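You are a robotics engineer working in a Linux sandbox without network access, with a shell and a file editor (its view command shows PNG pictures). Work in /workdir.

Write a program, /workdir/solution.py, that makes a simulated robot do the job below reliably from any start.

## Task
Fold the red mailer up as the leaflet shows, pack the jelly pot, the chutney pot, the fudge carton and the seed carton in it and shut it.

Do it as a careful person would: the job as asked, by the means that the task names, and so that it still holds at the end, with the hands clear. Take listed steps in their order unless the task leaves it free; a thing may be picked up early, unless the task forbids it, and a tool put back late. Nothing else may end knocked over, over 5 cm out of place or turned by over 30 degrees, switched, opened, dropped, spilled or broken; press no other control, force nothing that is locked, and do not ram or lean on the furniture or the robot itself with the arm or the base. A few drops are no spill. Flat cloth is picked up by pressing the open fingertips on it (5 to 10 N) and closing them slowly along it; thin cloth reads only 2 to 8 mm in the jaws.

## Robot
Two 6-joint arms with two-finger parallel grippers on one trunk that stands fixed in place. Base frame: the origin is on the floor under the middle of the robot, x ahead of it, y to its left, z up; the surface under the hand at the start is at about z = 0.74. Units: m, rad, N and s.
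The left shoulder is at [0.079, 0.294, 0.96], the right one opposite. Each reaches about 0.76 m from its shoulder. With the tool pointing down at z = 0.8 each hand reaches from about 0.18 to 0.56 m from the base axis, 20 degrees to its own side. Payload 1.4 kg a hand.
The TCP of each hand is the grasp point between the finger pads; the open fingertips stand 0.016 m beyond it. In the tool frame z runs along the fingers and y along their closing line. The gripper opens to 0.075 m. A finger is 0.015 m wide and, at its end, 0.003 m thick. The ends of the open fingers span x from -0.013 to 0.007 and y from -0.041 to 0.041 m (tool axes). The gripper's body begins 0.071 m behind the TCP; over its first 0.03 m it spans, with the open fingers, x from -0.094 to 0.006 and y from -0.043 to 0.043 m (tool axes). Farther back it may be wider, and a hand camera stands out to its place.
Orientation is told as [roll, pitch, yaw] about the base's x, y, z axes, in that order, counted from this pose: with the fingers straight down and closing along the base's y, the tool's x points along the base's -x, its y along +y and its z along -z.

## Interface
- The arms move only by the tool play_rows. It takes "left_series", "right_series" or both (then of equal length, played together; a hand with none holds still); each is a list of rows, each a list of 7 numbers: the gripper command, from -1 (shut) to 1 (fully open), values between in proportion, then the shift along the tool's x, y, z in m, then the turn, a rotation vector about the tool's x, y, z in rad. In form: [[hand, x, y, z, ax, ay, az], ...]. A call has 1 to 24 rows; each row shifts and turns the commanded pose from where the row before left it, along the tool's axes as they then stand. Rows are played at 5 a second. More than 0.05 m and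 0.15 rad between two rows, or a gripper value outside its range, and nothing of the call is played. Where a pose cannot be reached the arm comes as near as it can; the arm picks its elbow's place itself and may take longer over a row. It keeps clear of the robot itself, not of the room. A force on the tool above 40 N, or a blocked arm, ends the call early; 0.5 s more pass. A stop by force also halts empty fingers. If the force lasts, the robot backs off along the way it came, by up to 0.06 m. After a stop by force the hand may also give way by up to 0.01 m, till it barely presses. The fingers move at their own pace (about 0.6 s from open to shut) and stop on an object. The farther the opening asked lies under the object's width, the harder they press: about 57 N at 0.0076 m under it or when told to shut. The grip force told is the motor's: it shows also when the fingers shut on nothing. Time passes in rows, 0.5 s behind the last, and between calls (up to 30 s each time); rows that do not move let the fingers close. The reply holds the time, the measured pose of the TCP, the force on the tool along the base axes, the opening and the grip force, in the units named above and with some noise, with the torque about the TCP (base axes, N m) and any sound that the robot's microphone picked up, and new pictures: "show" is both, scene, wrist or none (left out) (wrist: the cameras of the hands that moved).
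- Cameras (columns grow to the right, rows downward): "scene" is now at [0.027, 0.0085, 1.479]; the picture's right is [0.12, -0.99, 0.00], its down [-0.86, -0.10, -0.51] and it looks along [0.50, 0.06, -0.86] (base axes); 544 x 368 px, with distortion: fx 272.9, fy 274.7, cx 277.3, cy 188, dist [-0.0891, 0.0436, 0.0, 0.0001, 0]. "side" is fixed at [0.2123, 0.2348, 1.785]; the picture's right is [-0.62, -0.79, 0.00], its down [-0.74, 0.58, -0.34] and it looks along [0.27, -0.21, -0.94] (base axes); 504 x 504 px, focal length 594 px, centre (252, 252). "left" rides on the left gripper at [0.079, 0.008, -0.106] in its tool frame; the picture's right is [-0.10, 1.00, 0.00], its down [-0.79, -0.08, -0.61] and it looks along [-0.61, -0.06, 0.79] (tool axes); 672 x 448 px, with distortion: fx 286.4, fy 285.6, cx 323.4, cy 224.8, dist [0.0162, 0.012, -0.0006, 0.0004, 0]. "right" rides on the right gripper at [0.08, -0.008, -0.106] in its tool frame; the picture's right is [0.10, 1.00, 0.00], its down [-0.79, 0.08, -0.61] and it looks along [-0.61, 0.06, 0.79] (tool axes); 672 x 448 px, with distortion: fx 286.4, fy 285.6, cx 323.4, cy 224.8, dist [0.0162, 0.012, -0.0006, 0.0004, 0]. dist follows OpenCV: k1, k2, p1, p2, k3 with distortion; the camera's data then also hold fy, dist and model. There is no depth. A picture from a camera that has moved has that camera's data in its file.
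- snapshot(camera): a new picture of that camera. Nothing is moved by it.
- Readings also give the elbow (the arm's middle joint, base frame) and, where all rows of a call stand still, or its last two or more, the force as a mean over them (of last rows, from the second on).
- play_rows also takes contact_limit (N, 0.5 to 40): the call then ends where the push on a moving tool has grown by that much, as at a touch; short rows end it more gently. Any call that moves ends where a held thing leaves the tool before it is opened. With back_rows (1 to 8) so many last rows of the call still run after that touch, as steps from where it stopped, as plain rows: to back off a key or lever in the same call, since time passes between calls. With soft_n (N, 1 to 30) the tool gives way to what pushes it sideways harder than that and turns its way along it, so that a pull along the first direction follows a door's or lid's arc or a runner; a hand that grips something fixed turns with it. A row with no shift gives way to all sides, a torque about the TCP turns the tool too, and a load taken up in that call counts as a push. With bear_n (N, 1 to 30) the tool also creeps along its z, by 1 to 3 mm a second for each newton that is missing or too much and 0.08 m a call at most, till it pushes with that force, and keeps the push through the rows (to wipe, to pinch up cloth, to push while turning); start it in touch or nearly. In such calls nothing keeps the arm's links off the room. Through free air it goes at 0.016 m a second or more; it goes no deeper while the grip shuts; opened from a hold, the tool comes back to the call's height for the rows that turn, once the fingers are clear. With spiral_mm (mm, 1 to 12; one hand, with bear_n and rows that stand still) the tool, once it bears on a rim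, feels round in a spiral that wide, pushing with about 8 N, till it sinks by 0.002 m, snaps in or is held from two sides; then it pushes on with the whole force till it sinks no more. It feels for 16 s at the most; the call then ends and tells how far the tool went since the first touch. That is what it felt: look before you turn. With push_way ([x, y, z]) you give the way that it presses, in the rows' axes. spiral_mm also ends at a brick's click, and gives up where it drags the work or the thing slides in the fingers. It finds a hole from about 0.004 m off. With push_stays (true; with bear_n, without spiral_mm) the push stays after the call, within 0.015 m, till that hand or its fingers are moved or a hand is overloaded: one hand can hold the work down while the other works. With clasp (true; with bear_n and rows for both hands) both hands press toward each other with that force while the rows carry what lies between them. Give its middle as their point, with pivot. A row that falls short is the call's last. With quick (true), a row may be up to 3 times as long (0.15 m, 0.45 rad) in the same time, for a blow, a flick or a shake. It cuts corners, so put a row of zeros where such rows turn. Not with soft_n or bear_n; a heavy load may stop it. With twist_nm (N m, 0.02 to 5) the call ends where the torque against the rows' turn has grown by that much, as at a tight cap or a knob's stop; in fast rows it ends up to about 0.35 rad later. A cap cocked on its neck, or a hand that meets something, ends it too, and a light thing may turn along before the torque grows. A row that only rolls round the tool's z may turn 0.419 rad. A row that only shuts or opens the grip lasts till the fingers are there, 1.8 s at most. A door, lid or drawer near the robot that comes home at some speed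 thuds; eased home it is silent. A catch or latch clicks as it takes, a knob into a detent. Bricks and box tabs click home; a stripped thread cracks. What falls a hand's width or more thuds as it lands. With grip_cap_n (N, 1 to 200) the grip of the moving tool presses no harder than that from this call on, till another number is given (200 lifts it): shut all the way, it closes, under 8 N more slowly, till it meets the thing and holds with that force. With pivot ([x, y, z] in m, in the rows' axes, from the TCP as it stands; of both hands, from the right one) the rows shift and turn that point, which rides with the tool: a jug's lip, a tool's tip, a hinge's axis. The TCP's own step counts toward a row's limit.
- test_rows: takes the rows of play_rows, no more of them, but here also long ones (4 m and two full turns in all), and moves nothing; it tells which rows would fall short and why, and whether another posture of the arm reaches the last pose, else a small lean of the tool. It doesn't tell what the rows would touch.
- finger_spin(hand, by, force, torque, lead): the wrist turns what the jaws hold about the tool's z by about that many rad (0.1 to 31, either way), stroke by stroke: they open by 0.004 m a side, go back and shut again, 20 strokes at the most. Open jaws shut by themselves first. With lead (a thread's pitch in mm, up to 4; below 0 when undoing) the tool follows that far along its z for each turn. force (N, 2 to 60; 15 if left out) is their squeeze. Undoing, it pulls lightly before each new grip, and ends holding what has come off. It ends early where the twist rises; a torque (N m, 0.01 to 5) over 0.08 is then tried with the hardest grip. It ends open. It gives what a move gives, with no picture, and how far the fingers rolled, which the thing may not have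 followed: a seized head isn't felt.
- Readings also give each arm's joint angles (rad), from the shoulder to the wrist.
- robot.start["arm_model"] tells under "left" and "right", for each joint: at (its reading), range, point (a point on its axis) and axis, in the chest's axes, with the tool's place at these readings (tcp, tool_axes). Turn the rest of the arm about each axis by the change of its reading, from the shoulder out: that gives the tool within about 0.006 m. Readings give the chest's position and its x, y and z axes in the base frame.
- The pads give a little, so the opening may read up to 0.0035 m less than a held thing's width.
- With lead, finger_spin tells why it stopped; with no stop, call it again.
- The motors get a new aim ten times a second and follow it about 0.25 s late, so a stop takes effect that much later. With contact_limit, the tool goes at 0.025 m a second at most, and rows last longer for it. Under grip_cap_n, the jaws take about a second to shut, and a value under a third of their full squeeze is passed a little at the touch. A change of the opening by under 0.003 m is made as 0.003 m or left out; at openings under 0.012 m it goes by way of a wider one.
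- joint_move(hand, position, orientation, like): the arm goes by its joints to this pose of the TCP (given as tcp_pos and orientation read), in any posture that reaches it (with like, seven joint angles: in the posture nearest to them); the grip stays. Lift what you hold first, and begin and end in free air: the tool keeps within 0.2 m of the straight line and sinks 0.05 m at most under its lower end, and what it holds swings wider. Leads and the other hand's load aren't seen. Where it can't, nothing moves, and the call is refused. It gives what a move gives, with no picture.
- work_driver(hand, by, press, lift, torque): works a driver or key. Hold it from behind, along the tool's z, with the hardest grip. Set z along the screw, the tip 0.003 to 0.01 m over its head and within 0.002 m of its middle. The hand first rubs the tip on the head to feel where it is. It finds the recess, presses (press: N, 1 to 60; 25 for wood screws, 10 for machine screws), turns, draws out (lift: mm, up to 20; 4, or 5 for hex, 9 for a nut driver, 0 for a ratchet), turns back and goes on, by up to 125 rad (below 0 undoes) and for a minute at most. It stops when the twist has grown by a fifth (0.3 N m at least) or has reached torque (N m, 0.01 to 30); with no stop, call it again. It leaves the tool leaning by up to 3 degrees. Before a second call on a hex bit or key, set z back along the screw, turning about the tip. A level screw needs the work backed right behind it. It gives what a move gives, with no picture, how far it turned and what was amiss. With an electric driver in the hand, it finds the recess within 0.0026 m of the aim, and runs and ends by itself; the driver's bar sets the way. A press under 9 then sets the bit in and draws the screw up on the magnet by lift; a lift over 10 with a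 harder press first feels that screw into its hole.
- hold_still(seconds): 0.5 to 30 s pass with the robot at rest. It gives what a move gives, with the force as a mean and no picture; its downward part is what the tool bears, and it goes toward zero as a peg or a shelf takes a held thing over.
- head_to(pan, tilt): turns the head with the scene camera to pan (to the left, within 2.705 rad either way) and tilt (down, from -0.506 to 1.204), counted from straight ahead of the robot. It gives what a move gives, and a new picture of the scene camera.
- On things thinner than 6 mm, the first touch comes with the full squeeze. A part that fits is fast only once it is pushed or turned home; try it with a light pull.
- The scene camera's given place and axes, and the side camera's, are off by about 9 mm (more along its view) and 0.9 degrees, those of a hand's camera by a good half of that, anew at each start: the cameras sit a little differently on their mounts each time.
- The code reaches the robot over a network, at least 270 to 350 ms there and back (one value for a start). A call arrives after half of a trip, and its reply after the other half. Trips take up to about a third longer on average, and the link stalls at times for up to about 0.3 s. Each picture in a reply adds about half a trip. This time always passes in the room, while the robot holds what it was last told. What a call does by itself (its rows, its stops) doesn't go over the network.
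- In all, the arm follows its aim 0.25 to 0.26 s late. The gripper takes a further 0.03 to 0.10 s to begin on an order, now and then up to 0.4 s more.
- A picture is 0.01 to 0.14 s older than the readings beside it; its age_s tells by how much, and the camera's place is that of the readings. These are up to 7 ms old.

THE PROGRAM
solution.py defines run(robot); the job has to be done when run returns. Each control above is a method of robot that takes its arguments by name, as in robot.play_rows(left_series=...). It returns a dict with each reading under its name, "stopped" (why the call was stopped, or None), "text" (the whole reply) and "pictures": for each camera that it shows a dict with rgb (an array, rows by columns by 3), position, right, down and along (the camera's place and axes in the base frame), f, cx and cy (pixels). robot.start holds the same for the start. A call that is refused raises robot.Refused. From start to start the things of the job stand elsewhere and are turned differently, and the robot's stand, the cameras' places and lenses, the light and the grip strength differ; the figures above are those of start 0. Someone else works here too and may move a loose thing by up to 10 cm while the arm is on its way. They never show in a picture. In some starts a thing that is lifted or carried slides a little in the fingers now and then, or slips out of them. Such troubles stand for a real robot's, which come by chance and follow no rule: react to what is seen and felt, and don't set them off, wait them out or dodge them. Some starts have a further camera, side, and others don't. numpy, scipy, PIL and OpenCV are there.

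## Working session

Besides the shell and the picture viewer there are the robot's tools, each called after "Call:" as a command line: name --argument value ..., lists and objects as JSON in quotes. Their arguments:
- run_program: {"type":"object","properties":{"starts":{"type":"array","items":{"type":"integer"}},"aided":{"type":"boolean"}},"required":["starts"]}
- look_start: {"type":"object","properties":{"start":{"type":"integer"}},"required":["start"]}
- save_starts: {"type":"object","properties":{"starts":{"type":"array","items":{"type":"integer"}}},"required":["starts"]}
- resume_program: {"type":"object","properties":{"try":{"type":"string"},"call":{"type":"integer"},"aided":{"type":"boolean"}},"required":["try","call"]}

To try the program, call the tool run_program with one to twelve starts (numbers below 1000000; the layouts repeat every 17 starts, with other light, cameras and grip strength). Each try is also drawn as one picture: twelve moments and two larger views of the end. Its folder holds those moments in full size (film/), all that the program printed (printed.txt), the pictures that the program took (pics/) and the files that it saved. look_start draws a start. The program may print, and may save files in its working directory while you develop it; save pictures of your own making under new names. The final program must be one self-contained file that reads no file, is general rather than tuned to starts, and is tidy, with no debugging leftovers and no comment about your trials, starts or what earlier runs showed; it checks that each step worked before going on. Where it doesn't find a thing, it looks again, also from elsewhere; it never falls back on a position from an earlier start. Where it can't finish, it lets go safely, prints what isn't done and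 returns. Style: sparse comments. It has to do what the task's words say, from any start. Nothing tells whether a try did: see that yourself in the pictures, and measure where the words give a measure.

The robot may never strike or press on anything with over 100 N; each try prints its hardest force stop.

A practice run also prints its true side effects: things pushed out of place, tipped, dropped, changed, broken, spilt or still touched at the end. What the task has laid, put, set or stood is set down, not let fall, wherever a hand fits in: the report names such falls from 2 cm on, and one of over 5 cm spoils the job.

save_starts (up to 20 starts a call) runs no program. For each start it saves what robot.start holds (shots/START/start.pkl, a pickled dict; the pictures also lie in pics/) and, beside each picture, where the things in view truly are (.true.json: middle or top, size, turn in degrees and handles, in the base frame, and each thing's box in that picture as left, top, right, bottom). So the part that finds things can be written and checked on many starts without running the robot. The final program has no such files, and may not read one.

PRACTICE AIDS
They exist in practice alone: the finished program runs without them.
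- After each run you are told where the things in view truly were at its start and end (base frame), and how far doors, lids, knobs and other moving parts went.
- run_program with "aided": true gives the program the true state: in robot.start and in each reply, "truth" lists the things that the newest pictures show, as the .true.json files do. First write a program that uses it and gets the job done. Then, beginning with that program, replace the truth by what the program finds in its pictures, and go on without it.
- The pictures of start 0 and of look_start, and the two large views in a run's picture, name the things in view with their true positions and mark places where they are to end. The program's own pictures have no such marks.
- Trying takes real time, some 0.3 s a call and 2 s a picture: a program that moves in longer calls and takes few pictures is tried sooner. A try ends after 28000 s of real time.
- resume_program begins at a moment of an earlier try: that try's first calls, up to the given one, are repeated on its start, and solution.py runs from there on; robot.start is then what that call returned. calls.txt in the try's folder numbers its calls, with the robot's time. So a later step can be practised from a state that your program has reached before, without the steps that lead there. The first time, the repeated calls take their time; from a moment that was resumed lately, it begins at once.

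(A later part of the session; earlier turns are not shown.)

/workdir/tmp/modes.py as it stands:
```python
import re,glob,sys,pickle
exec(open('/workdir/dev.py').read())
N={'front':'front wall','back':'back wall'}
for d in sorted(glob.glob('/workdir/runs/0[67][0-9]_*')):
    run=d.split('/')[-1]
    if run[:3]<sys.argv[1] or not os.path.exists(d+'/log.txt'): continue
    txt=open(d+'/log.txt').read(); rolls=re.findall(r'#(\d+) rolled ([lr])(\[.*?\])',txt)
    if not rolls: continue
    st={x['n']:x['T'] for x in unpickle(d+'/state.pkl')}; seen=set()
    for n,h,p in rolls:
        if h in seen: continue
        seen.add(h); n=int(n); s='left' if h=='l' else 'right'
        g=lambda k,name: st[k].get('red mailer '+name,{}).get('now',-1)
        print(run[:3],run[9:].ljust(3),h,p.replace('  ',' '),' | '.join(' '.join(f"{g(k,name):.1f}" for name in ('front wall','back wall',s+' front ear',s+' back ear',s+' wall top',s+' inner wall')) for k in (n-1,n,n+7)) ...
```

```bash
cd /workdir; cp -r src src_v3i; cat > tmp/lroll.sh <<'E'
for d in runs/$1_*; do a=$(grep -m1 "upright l" $d/log.txt | cut -d' ' -f3- | cut -c1-100| tr -s ' '); b=$(grep -m1 "rolled l" $d/log.txt | cut -d' ' -f3- | cut -c1-130| tr -s ' '); echo "${d:5:3} ${d:14} $(echo $a | cut -d'|' -f1) >> $(echo $b | cut -d'|' -f1,2) $(echo $b | grep -o 'bearR=[0-9]*') $(echo $b | grep -o 'topL.*')"; done
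E
bash tmp/lroll.sh 073; python3 tmp/modes.py 073 | grep " l " | cut -c1-100; ./lg 073_start239 sideL sideR | cut -c1-170 | grep -v squeeze | head -70
```

```text
073 231 l[-122 0 88] F[ 1.2 0.4 -0.8] g40  >> l[-97 2 35] F[-1.2 -1.7 1. ] g41 | M[ 13 -11 1] y8 t0  bearR=100 topL=98 innerL=62 wingL=9
073 232 l[-125 1 89] F[ 2.4 0.6 -1.5] g39  >> l[-88 -1 33] F[-1. -1. -1.6] g40 | M[0 1 1] y0 t0   topL=99 innerL=35
073 233 l[-122 3 90] F[ 1.8 0.7 -1.3] g40  >> l[-87 -2 33] F[-1.4 -1.3 -0.7] g40 | M[ 2 -1 1] y1 t0   topL=99 innerL=35
073 234 l[-124 2 88] F[ 1.2 0.1 -0.3] g40  >> l[-103 8 39] F[ 0.5 -2.3 -1.3] g40 | M[ 7 -12 2] y7 t0  bearR=87 topL=91 innerL=70 wingL=10
073 235 l[-122 11 88] F[-0. -0.5 0.8] g40  >> l[-87 -1 32] F[-0.8 -1. -2.1] g40 | M[ 1 -2 1] y1 t0   topL=99 innerL=36
073 236 l[-123 10 91] F[ 0.9 0.1 -0.2] g40  >> l[-86 -1 34] F[-0.6 -0.2 -3.7] g40 | M[1 1 1] y1 t0   topL=99 innerL=34
073 237 l[-122 4 89] F[ 0.4 -0.1 -0.2] g40  >> l[-86 -2 33] F[-1.2 -0.8 -1.8] g40 | M[1 1 1] y1 t0   topL=99 innerL=35
073 238 l[-122 2 90] F[ 2.4 1.1 -1.7] g40  >> l[-100 2 35] F[-0.2 -1.5 0.2] g41 | M[ 10 -12 1] y7 t0  bearR=99 topL=86 innerL=79 wingL=3
073 239 l[-120 2 87] F[ 2.4 0.9 -0.7] g40  >> l[-102 8 35] F[ 0.4 -3.6 1.9] g41 | M[ 3 -1 2] y2 t0   topL=91 innerL=69 wingL=9
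073 240 l[-123 6 87] F[ 0.1 -0.3 0.7] g40  >> l[-99 10 39] F[ 0.4 -1.3 -3.2] g41 | M[10 -9 2] y5 t0  bearR=89 topL=79 innerL=77 wingL=10
073 241 l[-123 -1 89] F[ 0.4 -0.5 0.1] g40  >> l[-87 -2 33] F[-1.4 -1.4 -0.6] g40 | M[-1 -1 1] y1 t0   topL=99 innerL=33
073 242 l[-125 2 89] F[ 2.8 1.7 -1.9] g40  >> l[-98 18 45] F[ 0.7 -0.2 -5. ] g39 | M[ 10 -10 1] y6 t0  bearR=84 topL=61 innerL=89 wingL=25
073 231 l [-97  2 35] 87.7 88.3 98.4 90.7 6.3 5.5 | 87.7 88.3 89.4 89.4 98.3 61.9 | 87.4 88.3 89.4 8
073 232 l [-88 -1 33] 88.1 88.8 98.6 89.0 6.7 5.8 | 88.1 88.8 95.8 91.1 99.1 34.6 | 88.1 88.8 89.7 8
073 233 l [-87 -2 33] 86.6 89.0 97.8 89.6 6.6 5.8 | 86.6 89.0 93.3 89.9 98.8 34.8 | 86.6 89.0 89.6 8
073 234 l [-103  8  39] 87.5 88.8 100.2 89.6 6.5 5.7 | 87.5 88.8 89.4 89.5 91.1 70.3 | 87.5 88.8 89.
073 235 l [-87 -1 32] 88.4 89.8 98.0 89.2 6.4 5.6 | 88.4 89.8 94.7 91.3 99.1 36.2 | 88.4 89.8 89.5 8
073 236 l [-86 -1 34] 89.0 89.4 98.1 89.8 6.6 5.8 | 89.0 89.4 94.8 89.9 98.6 33.6 | 89.0 89.4 89.5 8
073 237 l [-86 -2 33] 87.4 89.5 100.1 89.2 6.6 5.8 | 88.4 89.5 94.4 89.9 99.0 34.6 | 88.4 89.5 89.7 
073 238 l [-100  2  35] 88.0 89.4 97.7 89.1 6.7 6.0 | 88.0 89.4 89.4 89.5 86.3 78.7 | 88.0 89.4 89.5
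073 239 l [-102  8  35] 88.1 87.9 99.0 89.3 6.3 5.5 | 88.1 87.9 89.4 89.4 90.7 69.2 | 88.1 87.9 89.5
073 240 l [-99 10 39] 87.8 88.7 98.4 89.7 6.3 5.5 | 87.8 88.7 89.4 89.4 79.3 77.1 | 87.8 88.7 89.6 8
073 241 l [-87 -2 33] 88.3 89.2 98.4 89.2 6.6 5.7 | 88.3 89.2 95.1 89.9 99.1 32.9 | 88.3 89.2 89.6 8
073 242 l [-98 18 45] 87.1 89.2 89.1 89.2 61.9 79.9 | 87.1 89.2 89.2 89.3 61.4 88.9 | 87.1 89.2 89.5
== sideL@432
 look#438 d[-0 -0] y0.3 sh0.68 0s 
#443 pinch r[99 33 40] F[0 1 -1.6] g2 | M[-3 1 2] | front=88 fearL=99
#444 ear held r[99 21 29] F[0.5 -0.2 -9.3] g2 | M[-3 1 3] y-0 t1 | back=90
 look#446 d[1 0] y-0.7 sh0.69 0s 
#450 leant l[46 142 175] F[0.4 0.7 -0.4] g0 r[103 21 29] F[0.2 0.1 -10.1] g2 | M[-9 98 2] y-50 t0 | lid=-7 tuck=-2 bearR=39
 look#454 d[2 1] y-0.3 sh0.71 13s bearR=39+54 WRONG
 >>#455 ['left hand out of reach, approached as far as the arm can: row 10 (row 10: joint 4 at its end (1 is at the shoulder); short by 0.005 m and 0.035 rad)']
Trying again: out of reach
 at roll:1861 raise_side:1756 travel:1012 move:803 play:785
 look#463 d[0 1] y-1.0 sh0.65 1s 
 look#469 d[-1 1] y-1.2 sh0.60 0s bearR=61+32 lid=-2-7 WRONG
#473 pinch r[5 -60 23] F[1.2 -0.2 5.1] g2 | M[1 -2 2] | front=90 back=80 lid=-1 bearR=61
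#474 turned r[0 -61 24] F[0.1 -0.2 2.5] g2 | M[-4 -2 2] y1 t1 | back=77
 look#480 d[0 2] y0.1 sh0.74 0s 
 look#485 d[1 2] y-0.2 sh0.68 0s bearR=61+32 WRONG
#489 pinch r[98 26 36] F[-0.4 2.4 -3.7] g0 | M[-1 -1 1] y1 t0 | front=88 back=80
Trying again: the right hand has no hold
 at roll:1855 hold_ear:1653 pinch:1630 check_hold:1634
 look#497 d[-0 1] y-0.3 sh0.74 1s 
 look#502 d[1 1] y-0.4 sh0.73 0s bearR=61+31 WRONG
#507 pinch r[95 36 48] F[-0.5 1.9 -4.9] g0 | M[-10 12 1] y7 t0 | back=92 bearR=78
Trying again: the right hand has no hold
 at roll:1855 hold_ear:1653 pinch:1630 check_hold:1634
 look#515 d[-1 1] y-0.5 sh0.75 1s innerL=-0+9 
 look#520 d[-0 1] y-0.6 sh0.69 0s bearR=78+13 
#525 pinch r[99 27 37] F[0 0.6 -1.4] g2 | M[-2 -1 2] y1 t0 | back=80 bearR=91
#526 ear held r[98 21 31] F[0.1 2 -12.5] g2 | M[-3 0 2] y1 t0 | back=88
 look#528 d[1 -0] y-1.0 sh0.71 0s 
#533 tipped l[-245 -2 10] F[0.3 0.3 -0.2] g0 r[105 18 39] F[-1 3.6 -4.9] g2 | M[2 -3 14] y0 t5 | back=86 bearR=88 outerR=3
#535 down l[-206 0 9] F[-0.4 -0.2 1 ] g0 r[102 20 31] F[0 2.4 -12.3] g2 | M[1 0 3] y0 t1 | back=88 outerR=1 outerL=8 topL=4 innerL=4
 look#538 d[1 0] y-0.3 sh0.60 0s 
 look#542 d[-0 -0] y-1.1 sh0.55 1s 
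#542 upright l[-120 2 87] F[2.4 0.9 -0.7] g40 | M[0 0 2] y1 t0 | bearR=91 outerL=87 topL=6 innerL=6
#543 rolled l[-102 8 35] F[0.4 -3.6 1.9] g41 | M[3 -1 2] y2 t0 | fearL=89 topL=91 innerL=69 wingL=9
 >>#544 ['stopped in row 4 (left hand): the held thing left the tool; the commanded pose is now the measured one']
#545 deep l[-95 -1 15] F[-0.2 -1.9 1.9] g27 | M[0 15 1] y-6 t0 | bearR=85 outerL=89 innerL=73
 >>#552 ['heard: click, click']
#553 dragged l[-102 -5 8] F[-1 3.7 -13.8] g9 | M[1 13 2] y-4 t0 | topL=80 innerL=100
 look#558 d[0 2] y-0.7 sh0.55 1s topL=81-13 innerL=99-25 fearL=90+10 
#558 let go l[-107 -61 75] F[0.4 1.5 -1.9] g32 | M[0 -2 2] y1 t0 | bearR=88 innerL=99
 look#562 d[0 1] y0.4 sh0.51 3s wingL=30-29 fearL=90+8 WRONG
#566 press l[-89 -12 58] F[-0.4 -0.4 -18.6] g0 |  topL=95 innerL=86 wingL=30
#567 seated l[-90 -12 58] F[-0.4 -0.4 -18.4] g0 |  
 look#571 d[-1 1] y0.2 sh0.50 1s outerL=90+8 topL=94-8 innerL=86+8 wingL=30-29 fearL=90+6 WRONG
== sideR@572
```

```bash
cd /workdir && ls && wc -l src/*.py && cat mkfinal.sh mk2.sh exp/y4.py
```

```text
__pycache__
cal.py
cal2.py
dev.py
exp
final_069.py
geo.py
lg
mark
marks
mk.sh
mk2.sh
mkfinal.sh
mont.py
pics
rect.py
runs
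shots
solution.py
src
src_v1
src_v2a
src_v2b
src_v3a
src_v3b
src_v3c
src_v3d
src_v3e
src_v3f
src_v3g
src_v3h
src_v3i
start0
t1.py
t2.py
t3.py
tips.py
tmp
   129 src/debug.py
    88 src/drag.py
   189 src/fold.py
   169 src/goods.py
   187 src/job.py
   116 src/kin.py
   162 src/lid.py
    17 src/main.py
   124 src/model.py
   153 src/motion.py
    42 src/pack.py
   125 src/plan.py
   131 src/scene.py
   306 src/track.py
   290 src/walls.py
    84 src/xlib.py
  2312 total
#!/bin/bash
cd /workdir/src; cat kin.py model.py track.py scene.py motion.py plan.py job.py goods.py drag.py fold.py walls.py pack.py lid.py main.py | grep -v '  #D$' > ../solution.py; cd ..; python3 -m py_compile solution.py
#!/bin/bash
cd /workdir/src; cat kin.py model.py track.py scene.py motion.py plan.py job.py goods.py drag.py fold.py walls.py pack.py lid.py debug.py ../"$1" > ../solution.py; cd ..; python3 -m py_compile solution.py


class T(Truthful, Closing): pass
UPTO = None
FALLBACK = False
def run(robot):
    j = begin(T, robot); L, R = 'left', 'right'
    def cal(): j.calibrate(); j.robot.set_gauge(j.box)
    stages(j, [('cal', cal), ('room', j.make_room), ('drag', j.drag), ('ends', j.end_walls), ('ears', j.ears),
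               ('sideL', lambda: j.side_wall(L, j.hold_ear)), ('sideR', lambda: j.side_wall(R, j.hold_side)),
               ('pack', j.pack_all), ('flaps', j.fold_lid_flaps), ('shut', j.shut_lid), ('end', lambda: 0)], UPTO)
```

```bash
cd /workdir && cat src/walls.py
```

```text
def side_of(hand):
    """With the lid away from the robot: the sign of u on this hand's side, and that side's letter."""
    return (-1, 'L') if hand == 'left' else (1, 'R')


def slant(s, lean, forward):
    """Fingers that come from the mailer's side s and from its front, by these angles."""
    return -s * U * np.tan(np.radians(lean)) + V * np.tan(np.radians(forward)) - UP


def from_behind(stroke, angle):
    """A stroke from the last of its stages on that is well short of a flap at this angle."""
    return stroke[max(0, sum(stage[0] < angle - 32 and angle > 30 for stage in stroke) - 1):]


# A stroke at an ear: its angle, and the slant of the fingers there.
BACK_EAR_OUT = ((-25, 48, 0), (5, 48, 0), (30, 48, 10), (60, 48, 25), (80, 48, 40), (95, 48, 45))
BACK_EAR_IN = ((20, 45, 35), (45, 40, 32), (70, 35, 28), (90, 30, 28), (112, 25, 28), (133, 20, 28), (152, 20, 28))
FRONT_EAR = ((-45, 30, 15), (-20, 30, 15), (0, 30, 15), (22, 30, 12), (45, 30, 8), (68, 28, 5), (90, 25, 3), (112, 22, 0), (133, 20, 0), (152, 20, 0))


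HOME = vec(.405, 0, TABLE)


class Walls(Folding):
    """Turns the ears in and rolls the side walls over them, with the lid away from the robot."""

    def pinch(self, hand, part, tip, along, camera, force=6, gap=.045):
        """Takes hold of an upright part from above and presses the mailer down by it."""
        if self.holds.get(OTHER[hand]) in ('front', 'ear'):
            self.aside(OTHER[hand])
        self.approach(hand, lambda: (*self.pose(tip + UP * .05, along, camera), gap))
        a, at = self.arms, self.pose(tip, along, camera)
        a.move(hand, self.pose(tip + UP * .045, along, camera))
        a.settle(hand)
        a.move(hand, at, step=.02)
        self.holds[hand] = part
        a.move(hand, *[(*at, g) for g in (.012, .012, 0, 0, 0)], self.finger(hand, tip, along, camera, -UP * force))
        say(self, 'pinch', [hand])  #D
        self.check_hold(hand)

    def check_hold(self, hand):
        if not .0008 < self.arms.opening(hand) < .013:
            raise Mishap(f'the {hand} hand has no hold')

    def hold_front(self, hand):
        s, _ = side_of(hand)
        if self.holds.get(hand) != 'front':
            u, z, lean, gap = (.048, .04, 45, .03) if self.packed else (.055, .027, 33, .045)
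            self.pinch(hand, 'front', vec(s * u, -.0605, z), slant(s, lean, 0), s * U, 6.5, gap)
            self.look()

    def hold_ear(self, hand):
        """Takes a back ear and stands the back wall upright by it; a leaning wall's ear would block the side wall."""
        s, letter = side_of(hand)

        def grip(back):
            tip, _ = self.on_panel('bear' + letter, (s * .136, .087, CARD / 2), back=back, **{'bear' + letter: 90})
            return tip, rx(back - 90) @ slant(s, 0, 49), -V

        if self.holds.get(hand) != 'ear':
            self.aside(OTHER[hand])
            self.pinch(hand, 'ear', *grip(min(self.box.ang['back'], 82)), force=0)
            self.arms.move(hand, self.finger(hand, *grip(89.3), -UP * 9.5), step=.01, turn=.06)
            say(self, 'ear held', [hand])  #D
            self.look(dict(back=88))
        if self.box.ang['back'] + self.box.ang['lid'] > 87:
            self.lean_lid(OTHER[hand])

    def hold_side(self, hand):
        if self.holds.get(hand) != 'side':
            self.pinch(hand, 'side', vec(side_of(hand)[0] * .0995, -.01, .032), slant(0, 0, 28), -V, force=8)
            self.look()

    def turn(self):
        """Takes the mailer by its front wall and turns its lid away from the robot."""
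        a, hand = self.arms, 'left' if cd(self.box.yaw) > 0 else 'right'
        s, _ = side_of(hand)
        tip, turn, way = vec(0, -.061, .027), (slant(s, 18, 0), s * U), []
        self.aside()
        self.pinch(hand, 'front', tip, *turn, force=0)
        m = self.box
        for f in np.linspace(0, 1, 9):
            self.box = m.moved(*(HOME - m.o)[:2] * f ** 3, f * wrap(-90 - m.yaw, 180))
            way.append(self.pose(tip + UP * .002, *turn))
        try:
            a.move(hand, *way, self.pose(tip, *turn), turn=.08)
        finally:
            closing = a.pose(hand)[1] @ way[0][1].T
            yaw = m.yaw + np.degrees(np.arctan2(closing[1, 0], closing[0, 0]))
            self.box = Mailer((*(a.point(hand) - rz(yaw) @ tip)[:2], TABLE), yaw, m.ang)
        say(self, 'turned', [hand])  #D
        self.aside()

    def face_robot(self, within=.02, **angles):
        self.until(lambda: np.linalg.norm((self.box.o - HOME)[:2] * (1, .6)) < within and abs(wrap(self.box.yaw + 90, 180)) < 400 * within,
                   self.turn, 'the mailer does not come into place', angles)

    def keep_in_place(self, within=.03):
        if not self.holds:
            self.face_robot(within)

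    def ear(self, hand, name, camera, stroke, seconds):
        a, (s, _), t = self.arms, side_of(hand), 1 if name[0] == 'b' else -1
        self.keep_in_place()
        self.hold_front(OTHER[hand])
        stages = [(angle, slant(s, lean, forward), camera) for angle, lean, forward in from_behind(stroke, self.box.ang[name])]

        def beside(stage, r, z):
            return self.at_flap(hand, name, (s * (.1 + r), t * (.059 + z)), *stage)

        self.travel(hand, beside(stages[0], .08, .05))
        a.move(hand, beside(stages[0], .075, .025), beside(stages[0], .035, .025))
        a.settle(hand)
        self.bend(hand, name, (s * .135, t * .084), 1.7, stages[1:], seconds)
        last = next(stage for stage in stages if stage[0] > stages[-1][0] / 2 - 22)
        p, R, _ = beside(last, .075, .06)
        a.move(hand, beside(last, .06, .035), (p, R), (p + self.box.R @ vec(s * .035, 0, .01), R), step=.02)

    def ears(self):
        self.known['front'] = 88
        self.face_robot(back=77, fearL=-14, fearR=-14)
        for hand in ('right', 'left'):
            s, letter = side_of(hand)
            for name, least, camera, stroke, seconds in (('bear' + letter, 36, -V, BACK_EAR_OUT, 2), ('bear' + letter, 76, s * U, BACK_EAR_IN, 5),
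                                                         ('fear' + letter, 76, s * U, FRONT_EAR, 5)):
                self.fold(name, least, lambda: self.ear(hand, name, camera, stroke, seconds), {name: .57 * stroke[-1][0]})

    def lean_lid(self, hand):
        """Leans the lid back, out of the way of the side flaps. It pushes near the held ear, or the mailer would swing."""
        a, (s, _) = self.arms, side_of(hand)

        def at(angle, r=.145):
            u = -s * min(.05, .04 + angle / 400)
            return self.finger(hand, vec(u, .0575 + r * sd(angle), .06 + r * cd(angle)), slant(s, 45, 38), s * U / 2 - V)

        self.travel(hand, at(-25, .16))
        a.move(hand, *[at(x) for x in (-12, 0, 19, 38)], step=.02)
        self.wait(3)
        say(self, 'leant')  #D
        a.move(hand, at(20), at(0), at(-15, .16), step=.025)
        self.look(dict(lid=-14))
        if self.box.ang['back'] + self.box.ang['lid'] > 87:
            raise Mishap('the lid does not lean back')

    def tipped(self, pose, out, angle):
        """A holding hand's pose with the mailer's side `out` raised by that angle."""
        m = self.box
        turn, pivot = rotv(m.R @ np.cross(out, UP) * np.radians(angle)), m.world(-out * .16)
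        return pivot + turn @ (pose[0] - pivot) + UP * .004, turn @ pose[1]

    def bent(self, letter):
        return max(0, self.box.ang['top' + letter] + self.box.ang['inner' + letter])

    def inner_finger(self, hand, tip, tilt, gap, force=0 * U, forward=28):
        return self.pushing(hand, self.pad(side_of(hand)[0] * U, -V, tip, tilt, gap, forward, -1), tip, force)

    def raise_side(self, hand):
        """Stands a side flap up. The holding hand tips the mailer a little, so that a finger gets under the flap."""
        a, holder, (s, letter) = self.arms, OTHER[hand], side_of(hand)
        out, bent = s * U, self.bent(letter)

        def low(u, z=.011):
            return self.inner_finger(hand, out * u + UP * z, 48, 0, forward=10)

        self.travel(hand, low(.25, .04))
        a.move(hand, low(.245))
        a.settle(hand)
        if self.box.ang['outer' + letter] < 18:
            down, level = a.aim[holder], a.pose(holder)
            a.move(holder, level, *[self.tipped(level, out, 5.5)] * 2, step=.01)
            say(self, 'tipped')  #D
            try:
                a.move(hand, low(.205), step=.012)
            finally:
                a.move(holder, level, down, step=.01)
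            say(self, 'down')  #D
            self.look({'outer' + letter: 7})
        a.move(hand, *[self.inner_finger(hand, behind(out, .103, .1 - bent / 4000, x * (1 + bent / 270), .005), 48 - x / 20, x / 90 * .04,
                                         1.3 * (UP * cd(x) - out * sd(x)), 10 + x / 5) for x in range(15, 91, 15)], step=.012)
        self.look({'outer' + letter: 85, **({} if bent > 15 else {'top' + letter: 8, 'inner' + letter: 7})})
        say(self, 'upright', [hand])  #D

    def raise_side_again(self, hand):
        """Stands up a side wall that has sprung open."""
        s, letter = side_of(hand)

        def at(angle, r=.05, force=0.):
            tip = behind(s * U, .103, r, angle, .003)
            return self.pushing(hand, self.pad(s * U, -V, tip, min(55, 69 - .45 * angle), OPEN, 10 + angle / 5), tip, force * (UP * cd(angle) - s * U * sd(angle)))

        start = min(self.box.ang['outer' + letter], 50) - 10
        p, R, gap = at(start)
        self.travel(hand, (p - R[:, 2] * .07, R, gap))
        self.arms.move(hand, *[at(start + f * (90 - start), force=3.5 * f) for f in np.linspace(0, 1, 5)], step=.012)
        self.look({'outer' + letter: 90})
        say(self, 'upright', [hand])  #D

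    def roll_side(self, hand):
        """Rolls the inner wall over with one finger, squeezes it against the outer wall and strokes it down. True if the two met."""
        a, (s, letter) = self.arms, side_of(hand)
        out, bent = s * U, self.bent(letter)

        def rolled(bend, tilt, gap, push):
            tip = (out * (.103 - .0068 * sd(bend / 2) - .038 * sd(bend) + .003 * cd(bend))
                   + UP * (.0597 + .0068 * cd(bend / 2) + .038 * cd(bend) + .003 * sd(bend)))
            return self.inner_finger(hand, tip, tilt, gap, -push * UP * sd(bend) - out * max(push * cd(bend), 3.5 * (bent > 50)))

        def astride(z, tilt, gap, force=0 * U):
            tip = out * .1045 + UP * z
            return self.pushing(hand, self.pad(out, -V, tip, tilt, gap, 28), tip, force)

        a.move(hand, *[rolled(*x) for x in ((22, 42, .055, 3), (45, 40, .06, 3), (68, 35, .06, 3), (90, 30, .058, 3),
                                            (112, 18, .049, 4), (135, 6, .04, 6)) if x[0] > min(bent - 25, 80)], step=.008)
        say(self, 'rolled', [hand])  #D
        for down in (3, 6, 9):
            a.move(hand, astride(.024, 0, .032, -UP * down), *[astride(.016, 0, .028, -UP * down)] * 2, step=.006)
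            say(self, 'deep', [hand])  #D
            u, _, z = self.box.local(a.point(hand))
            if z < .018 and s * u < .11:
                break
        else:
            raise Mishap('the inner wall does not go down')
        self.holds[hand], clicks = 'side', a.clicks
        squeeze = [astride(.014, tilt, gap) for tilt, gap in ((0, .028), (4, .022), (9, .016), (9, .011), (4, 0), (0, 0))]
        for _ in range(3):
            for pose in squeeze:
                a.move(hand, pose, pose, grip_cap_n=200)
                say(self, f'squeeze {pose[2]}', [hand])  #D
            p, R = a.pose(hand)
            with suppress(Mishap):
                a.move(hand, *[(*loaded(hand, p, R, p, self.box.R @ unit(slant(0, 0, 18)) * 22), 0)] * 3, step=.008, grip_cap_n=10)
            self.wait(2)
            say(self, 'dragged', [hand])  #D
            if a.clicks > clicks or not .005 < a.opening(hand) < .012:
                break
            squeeze = [(*a.pose(hand), gap) for gap in (0, .014)] + [astride(.022, 0, gap) for gap in (.014, .014, 0, 0)]
        squeezed = .005 < a.opening(hand) < .012
        self.let_go(hand, .075)
        return squeezed

    def seat(self, hand):
        """Presses the tabs home. True if the wall's top bore the push."""
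        s, _ = side_of(hand)
        self.press(hand, vec(s * .0915, -.008, .0625), slant(s, 5, 8), s * U, force=21)
        self.wait(1)
        say(self, 'seated', [hand])  #D
        height = self.box.local(self.arms.point(hand))[2]
        self.let_go(hand, .1 - height)
        return height > .05

    def side_wall(self, hand, hold):
        a, (_, letter) = self.arms, side_of(hand)
        clicks, presses, names = a.clicks, [], [panel + letter for panel in ('outer', 'top', 'inner')]
        shut, sprung = dict(zip(names, (90, 82, 98))), dict(zip(names, (58, 38, 66)))

        def stands():
            return a.clicks > clicks or (names[1] in self.known and self.box.ang[names[0]] > 74)

        def locked():
            return stands() and (sum(presses) > 1 or a.clicks > clicks and (any(presses) or len(presses) > 1))

        def roll():
            self.keep_in_place()
            hold(OTHER[hand])
            if not stands():
                if names[1] in self.known:
                    del self.known[names[1]], self.known[names[2]]
                    self.look(sprung)
                lift, least = (self.raise_side, 48) if self.bent(letter) < 60 else (self.raise_side_again, 72)
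                lift(hand)
                if self.box.ang[names[0]] < least or abs(self.box.local(a.point(hand))[0]) > .143:
                    raise Mishap('the side flap has not come up')
                squeezed = self.roll_side(hand)
                self.look(shut, sprung)
                if squeezed and self.box.ang[names[0]] > 74:
                    self.known.update(zip(names[1:], (86, 94)))
                say(self, 'let go', [hand])  #D
            if stands():
                self.box.ang.update(shut)
                presses.append(self.seat(hand))

        self.until(locked, roll, 'a side wall does not lock', shut, sprung, tries=5)
        self.known.update(zip(names, (89.6, 86, 94)), **dict.fromkeys(('front', 'back', 'fear' + letter, 'bear' + letter), 89.4))

    def side_walls(self):
        self.side_wall('left', self.hold_ear)
        self.side_wall('right', self.hold_side)
```

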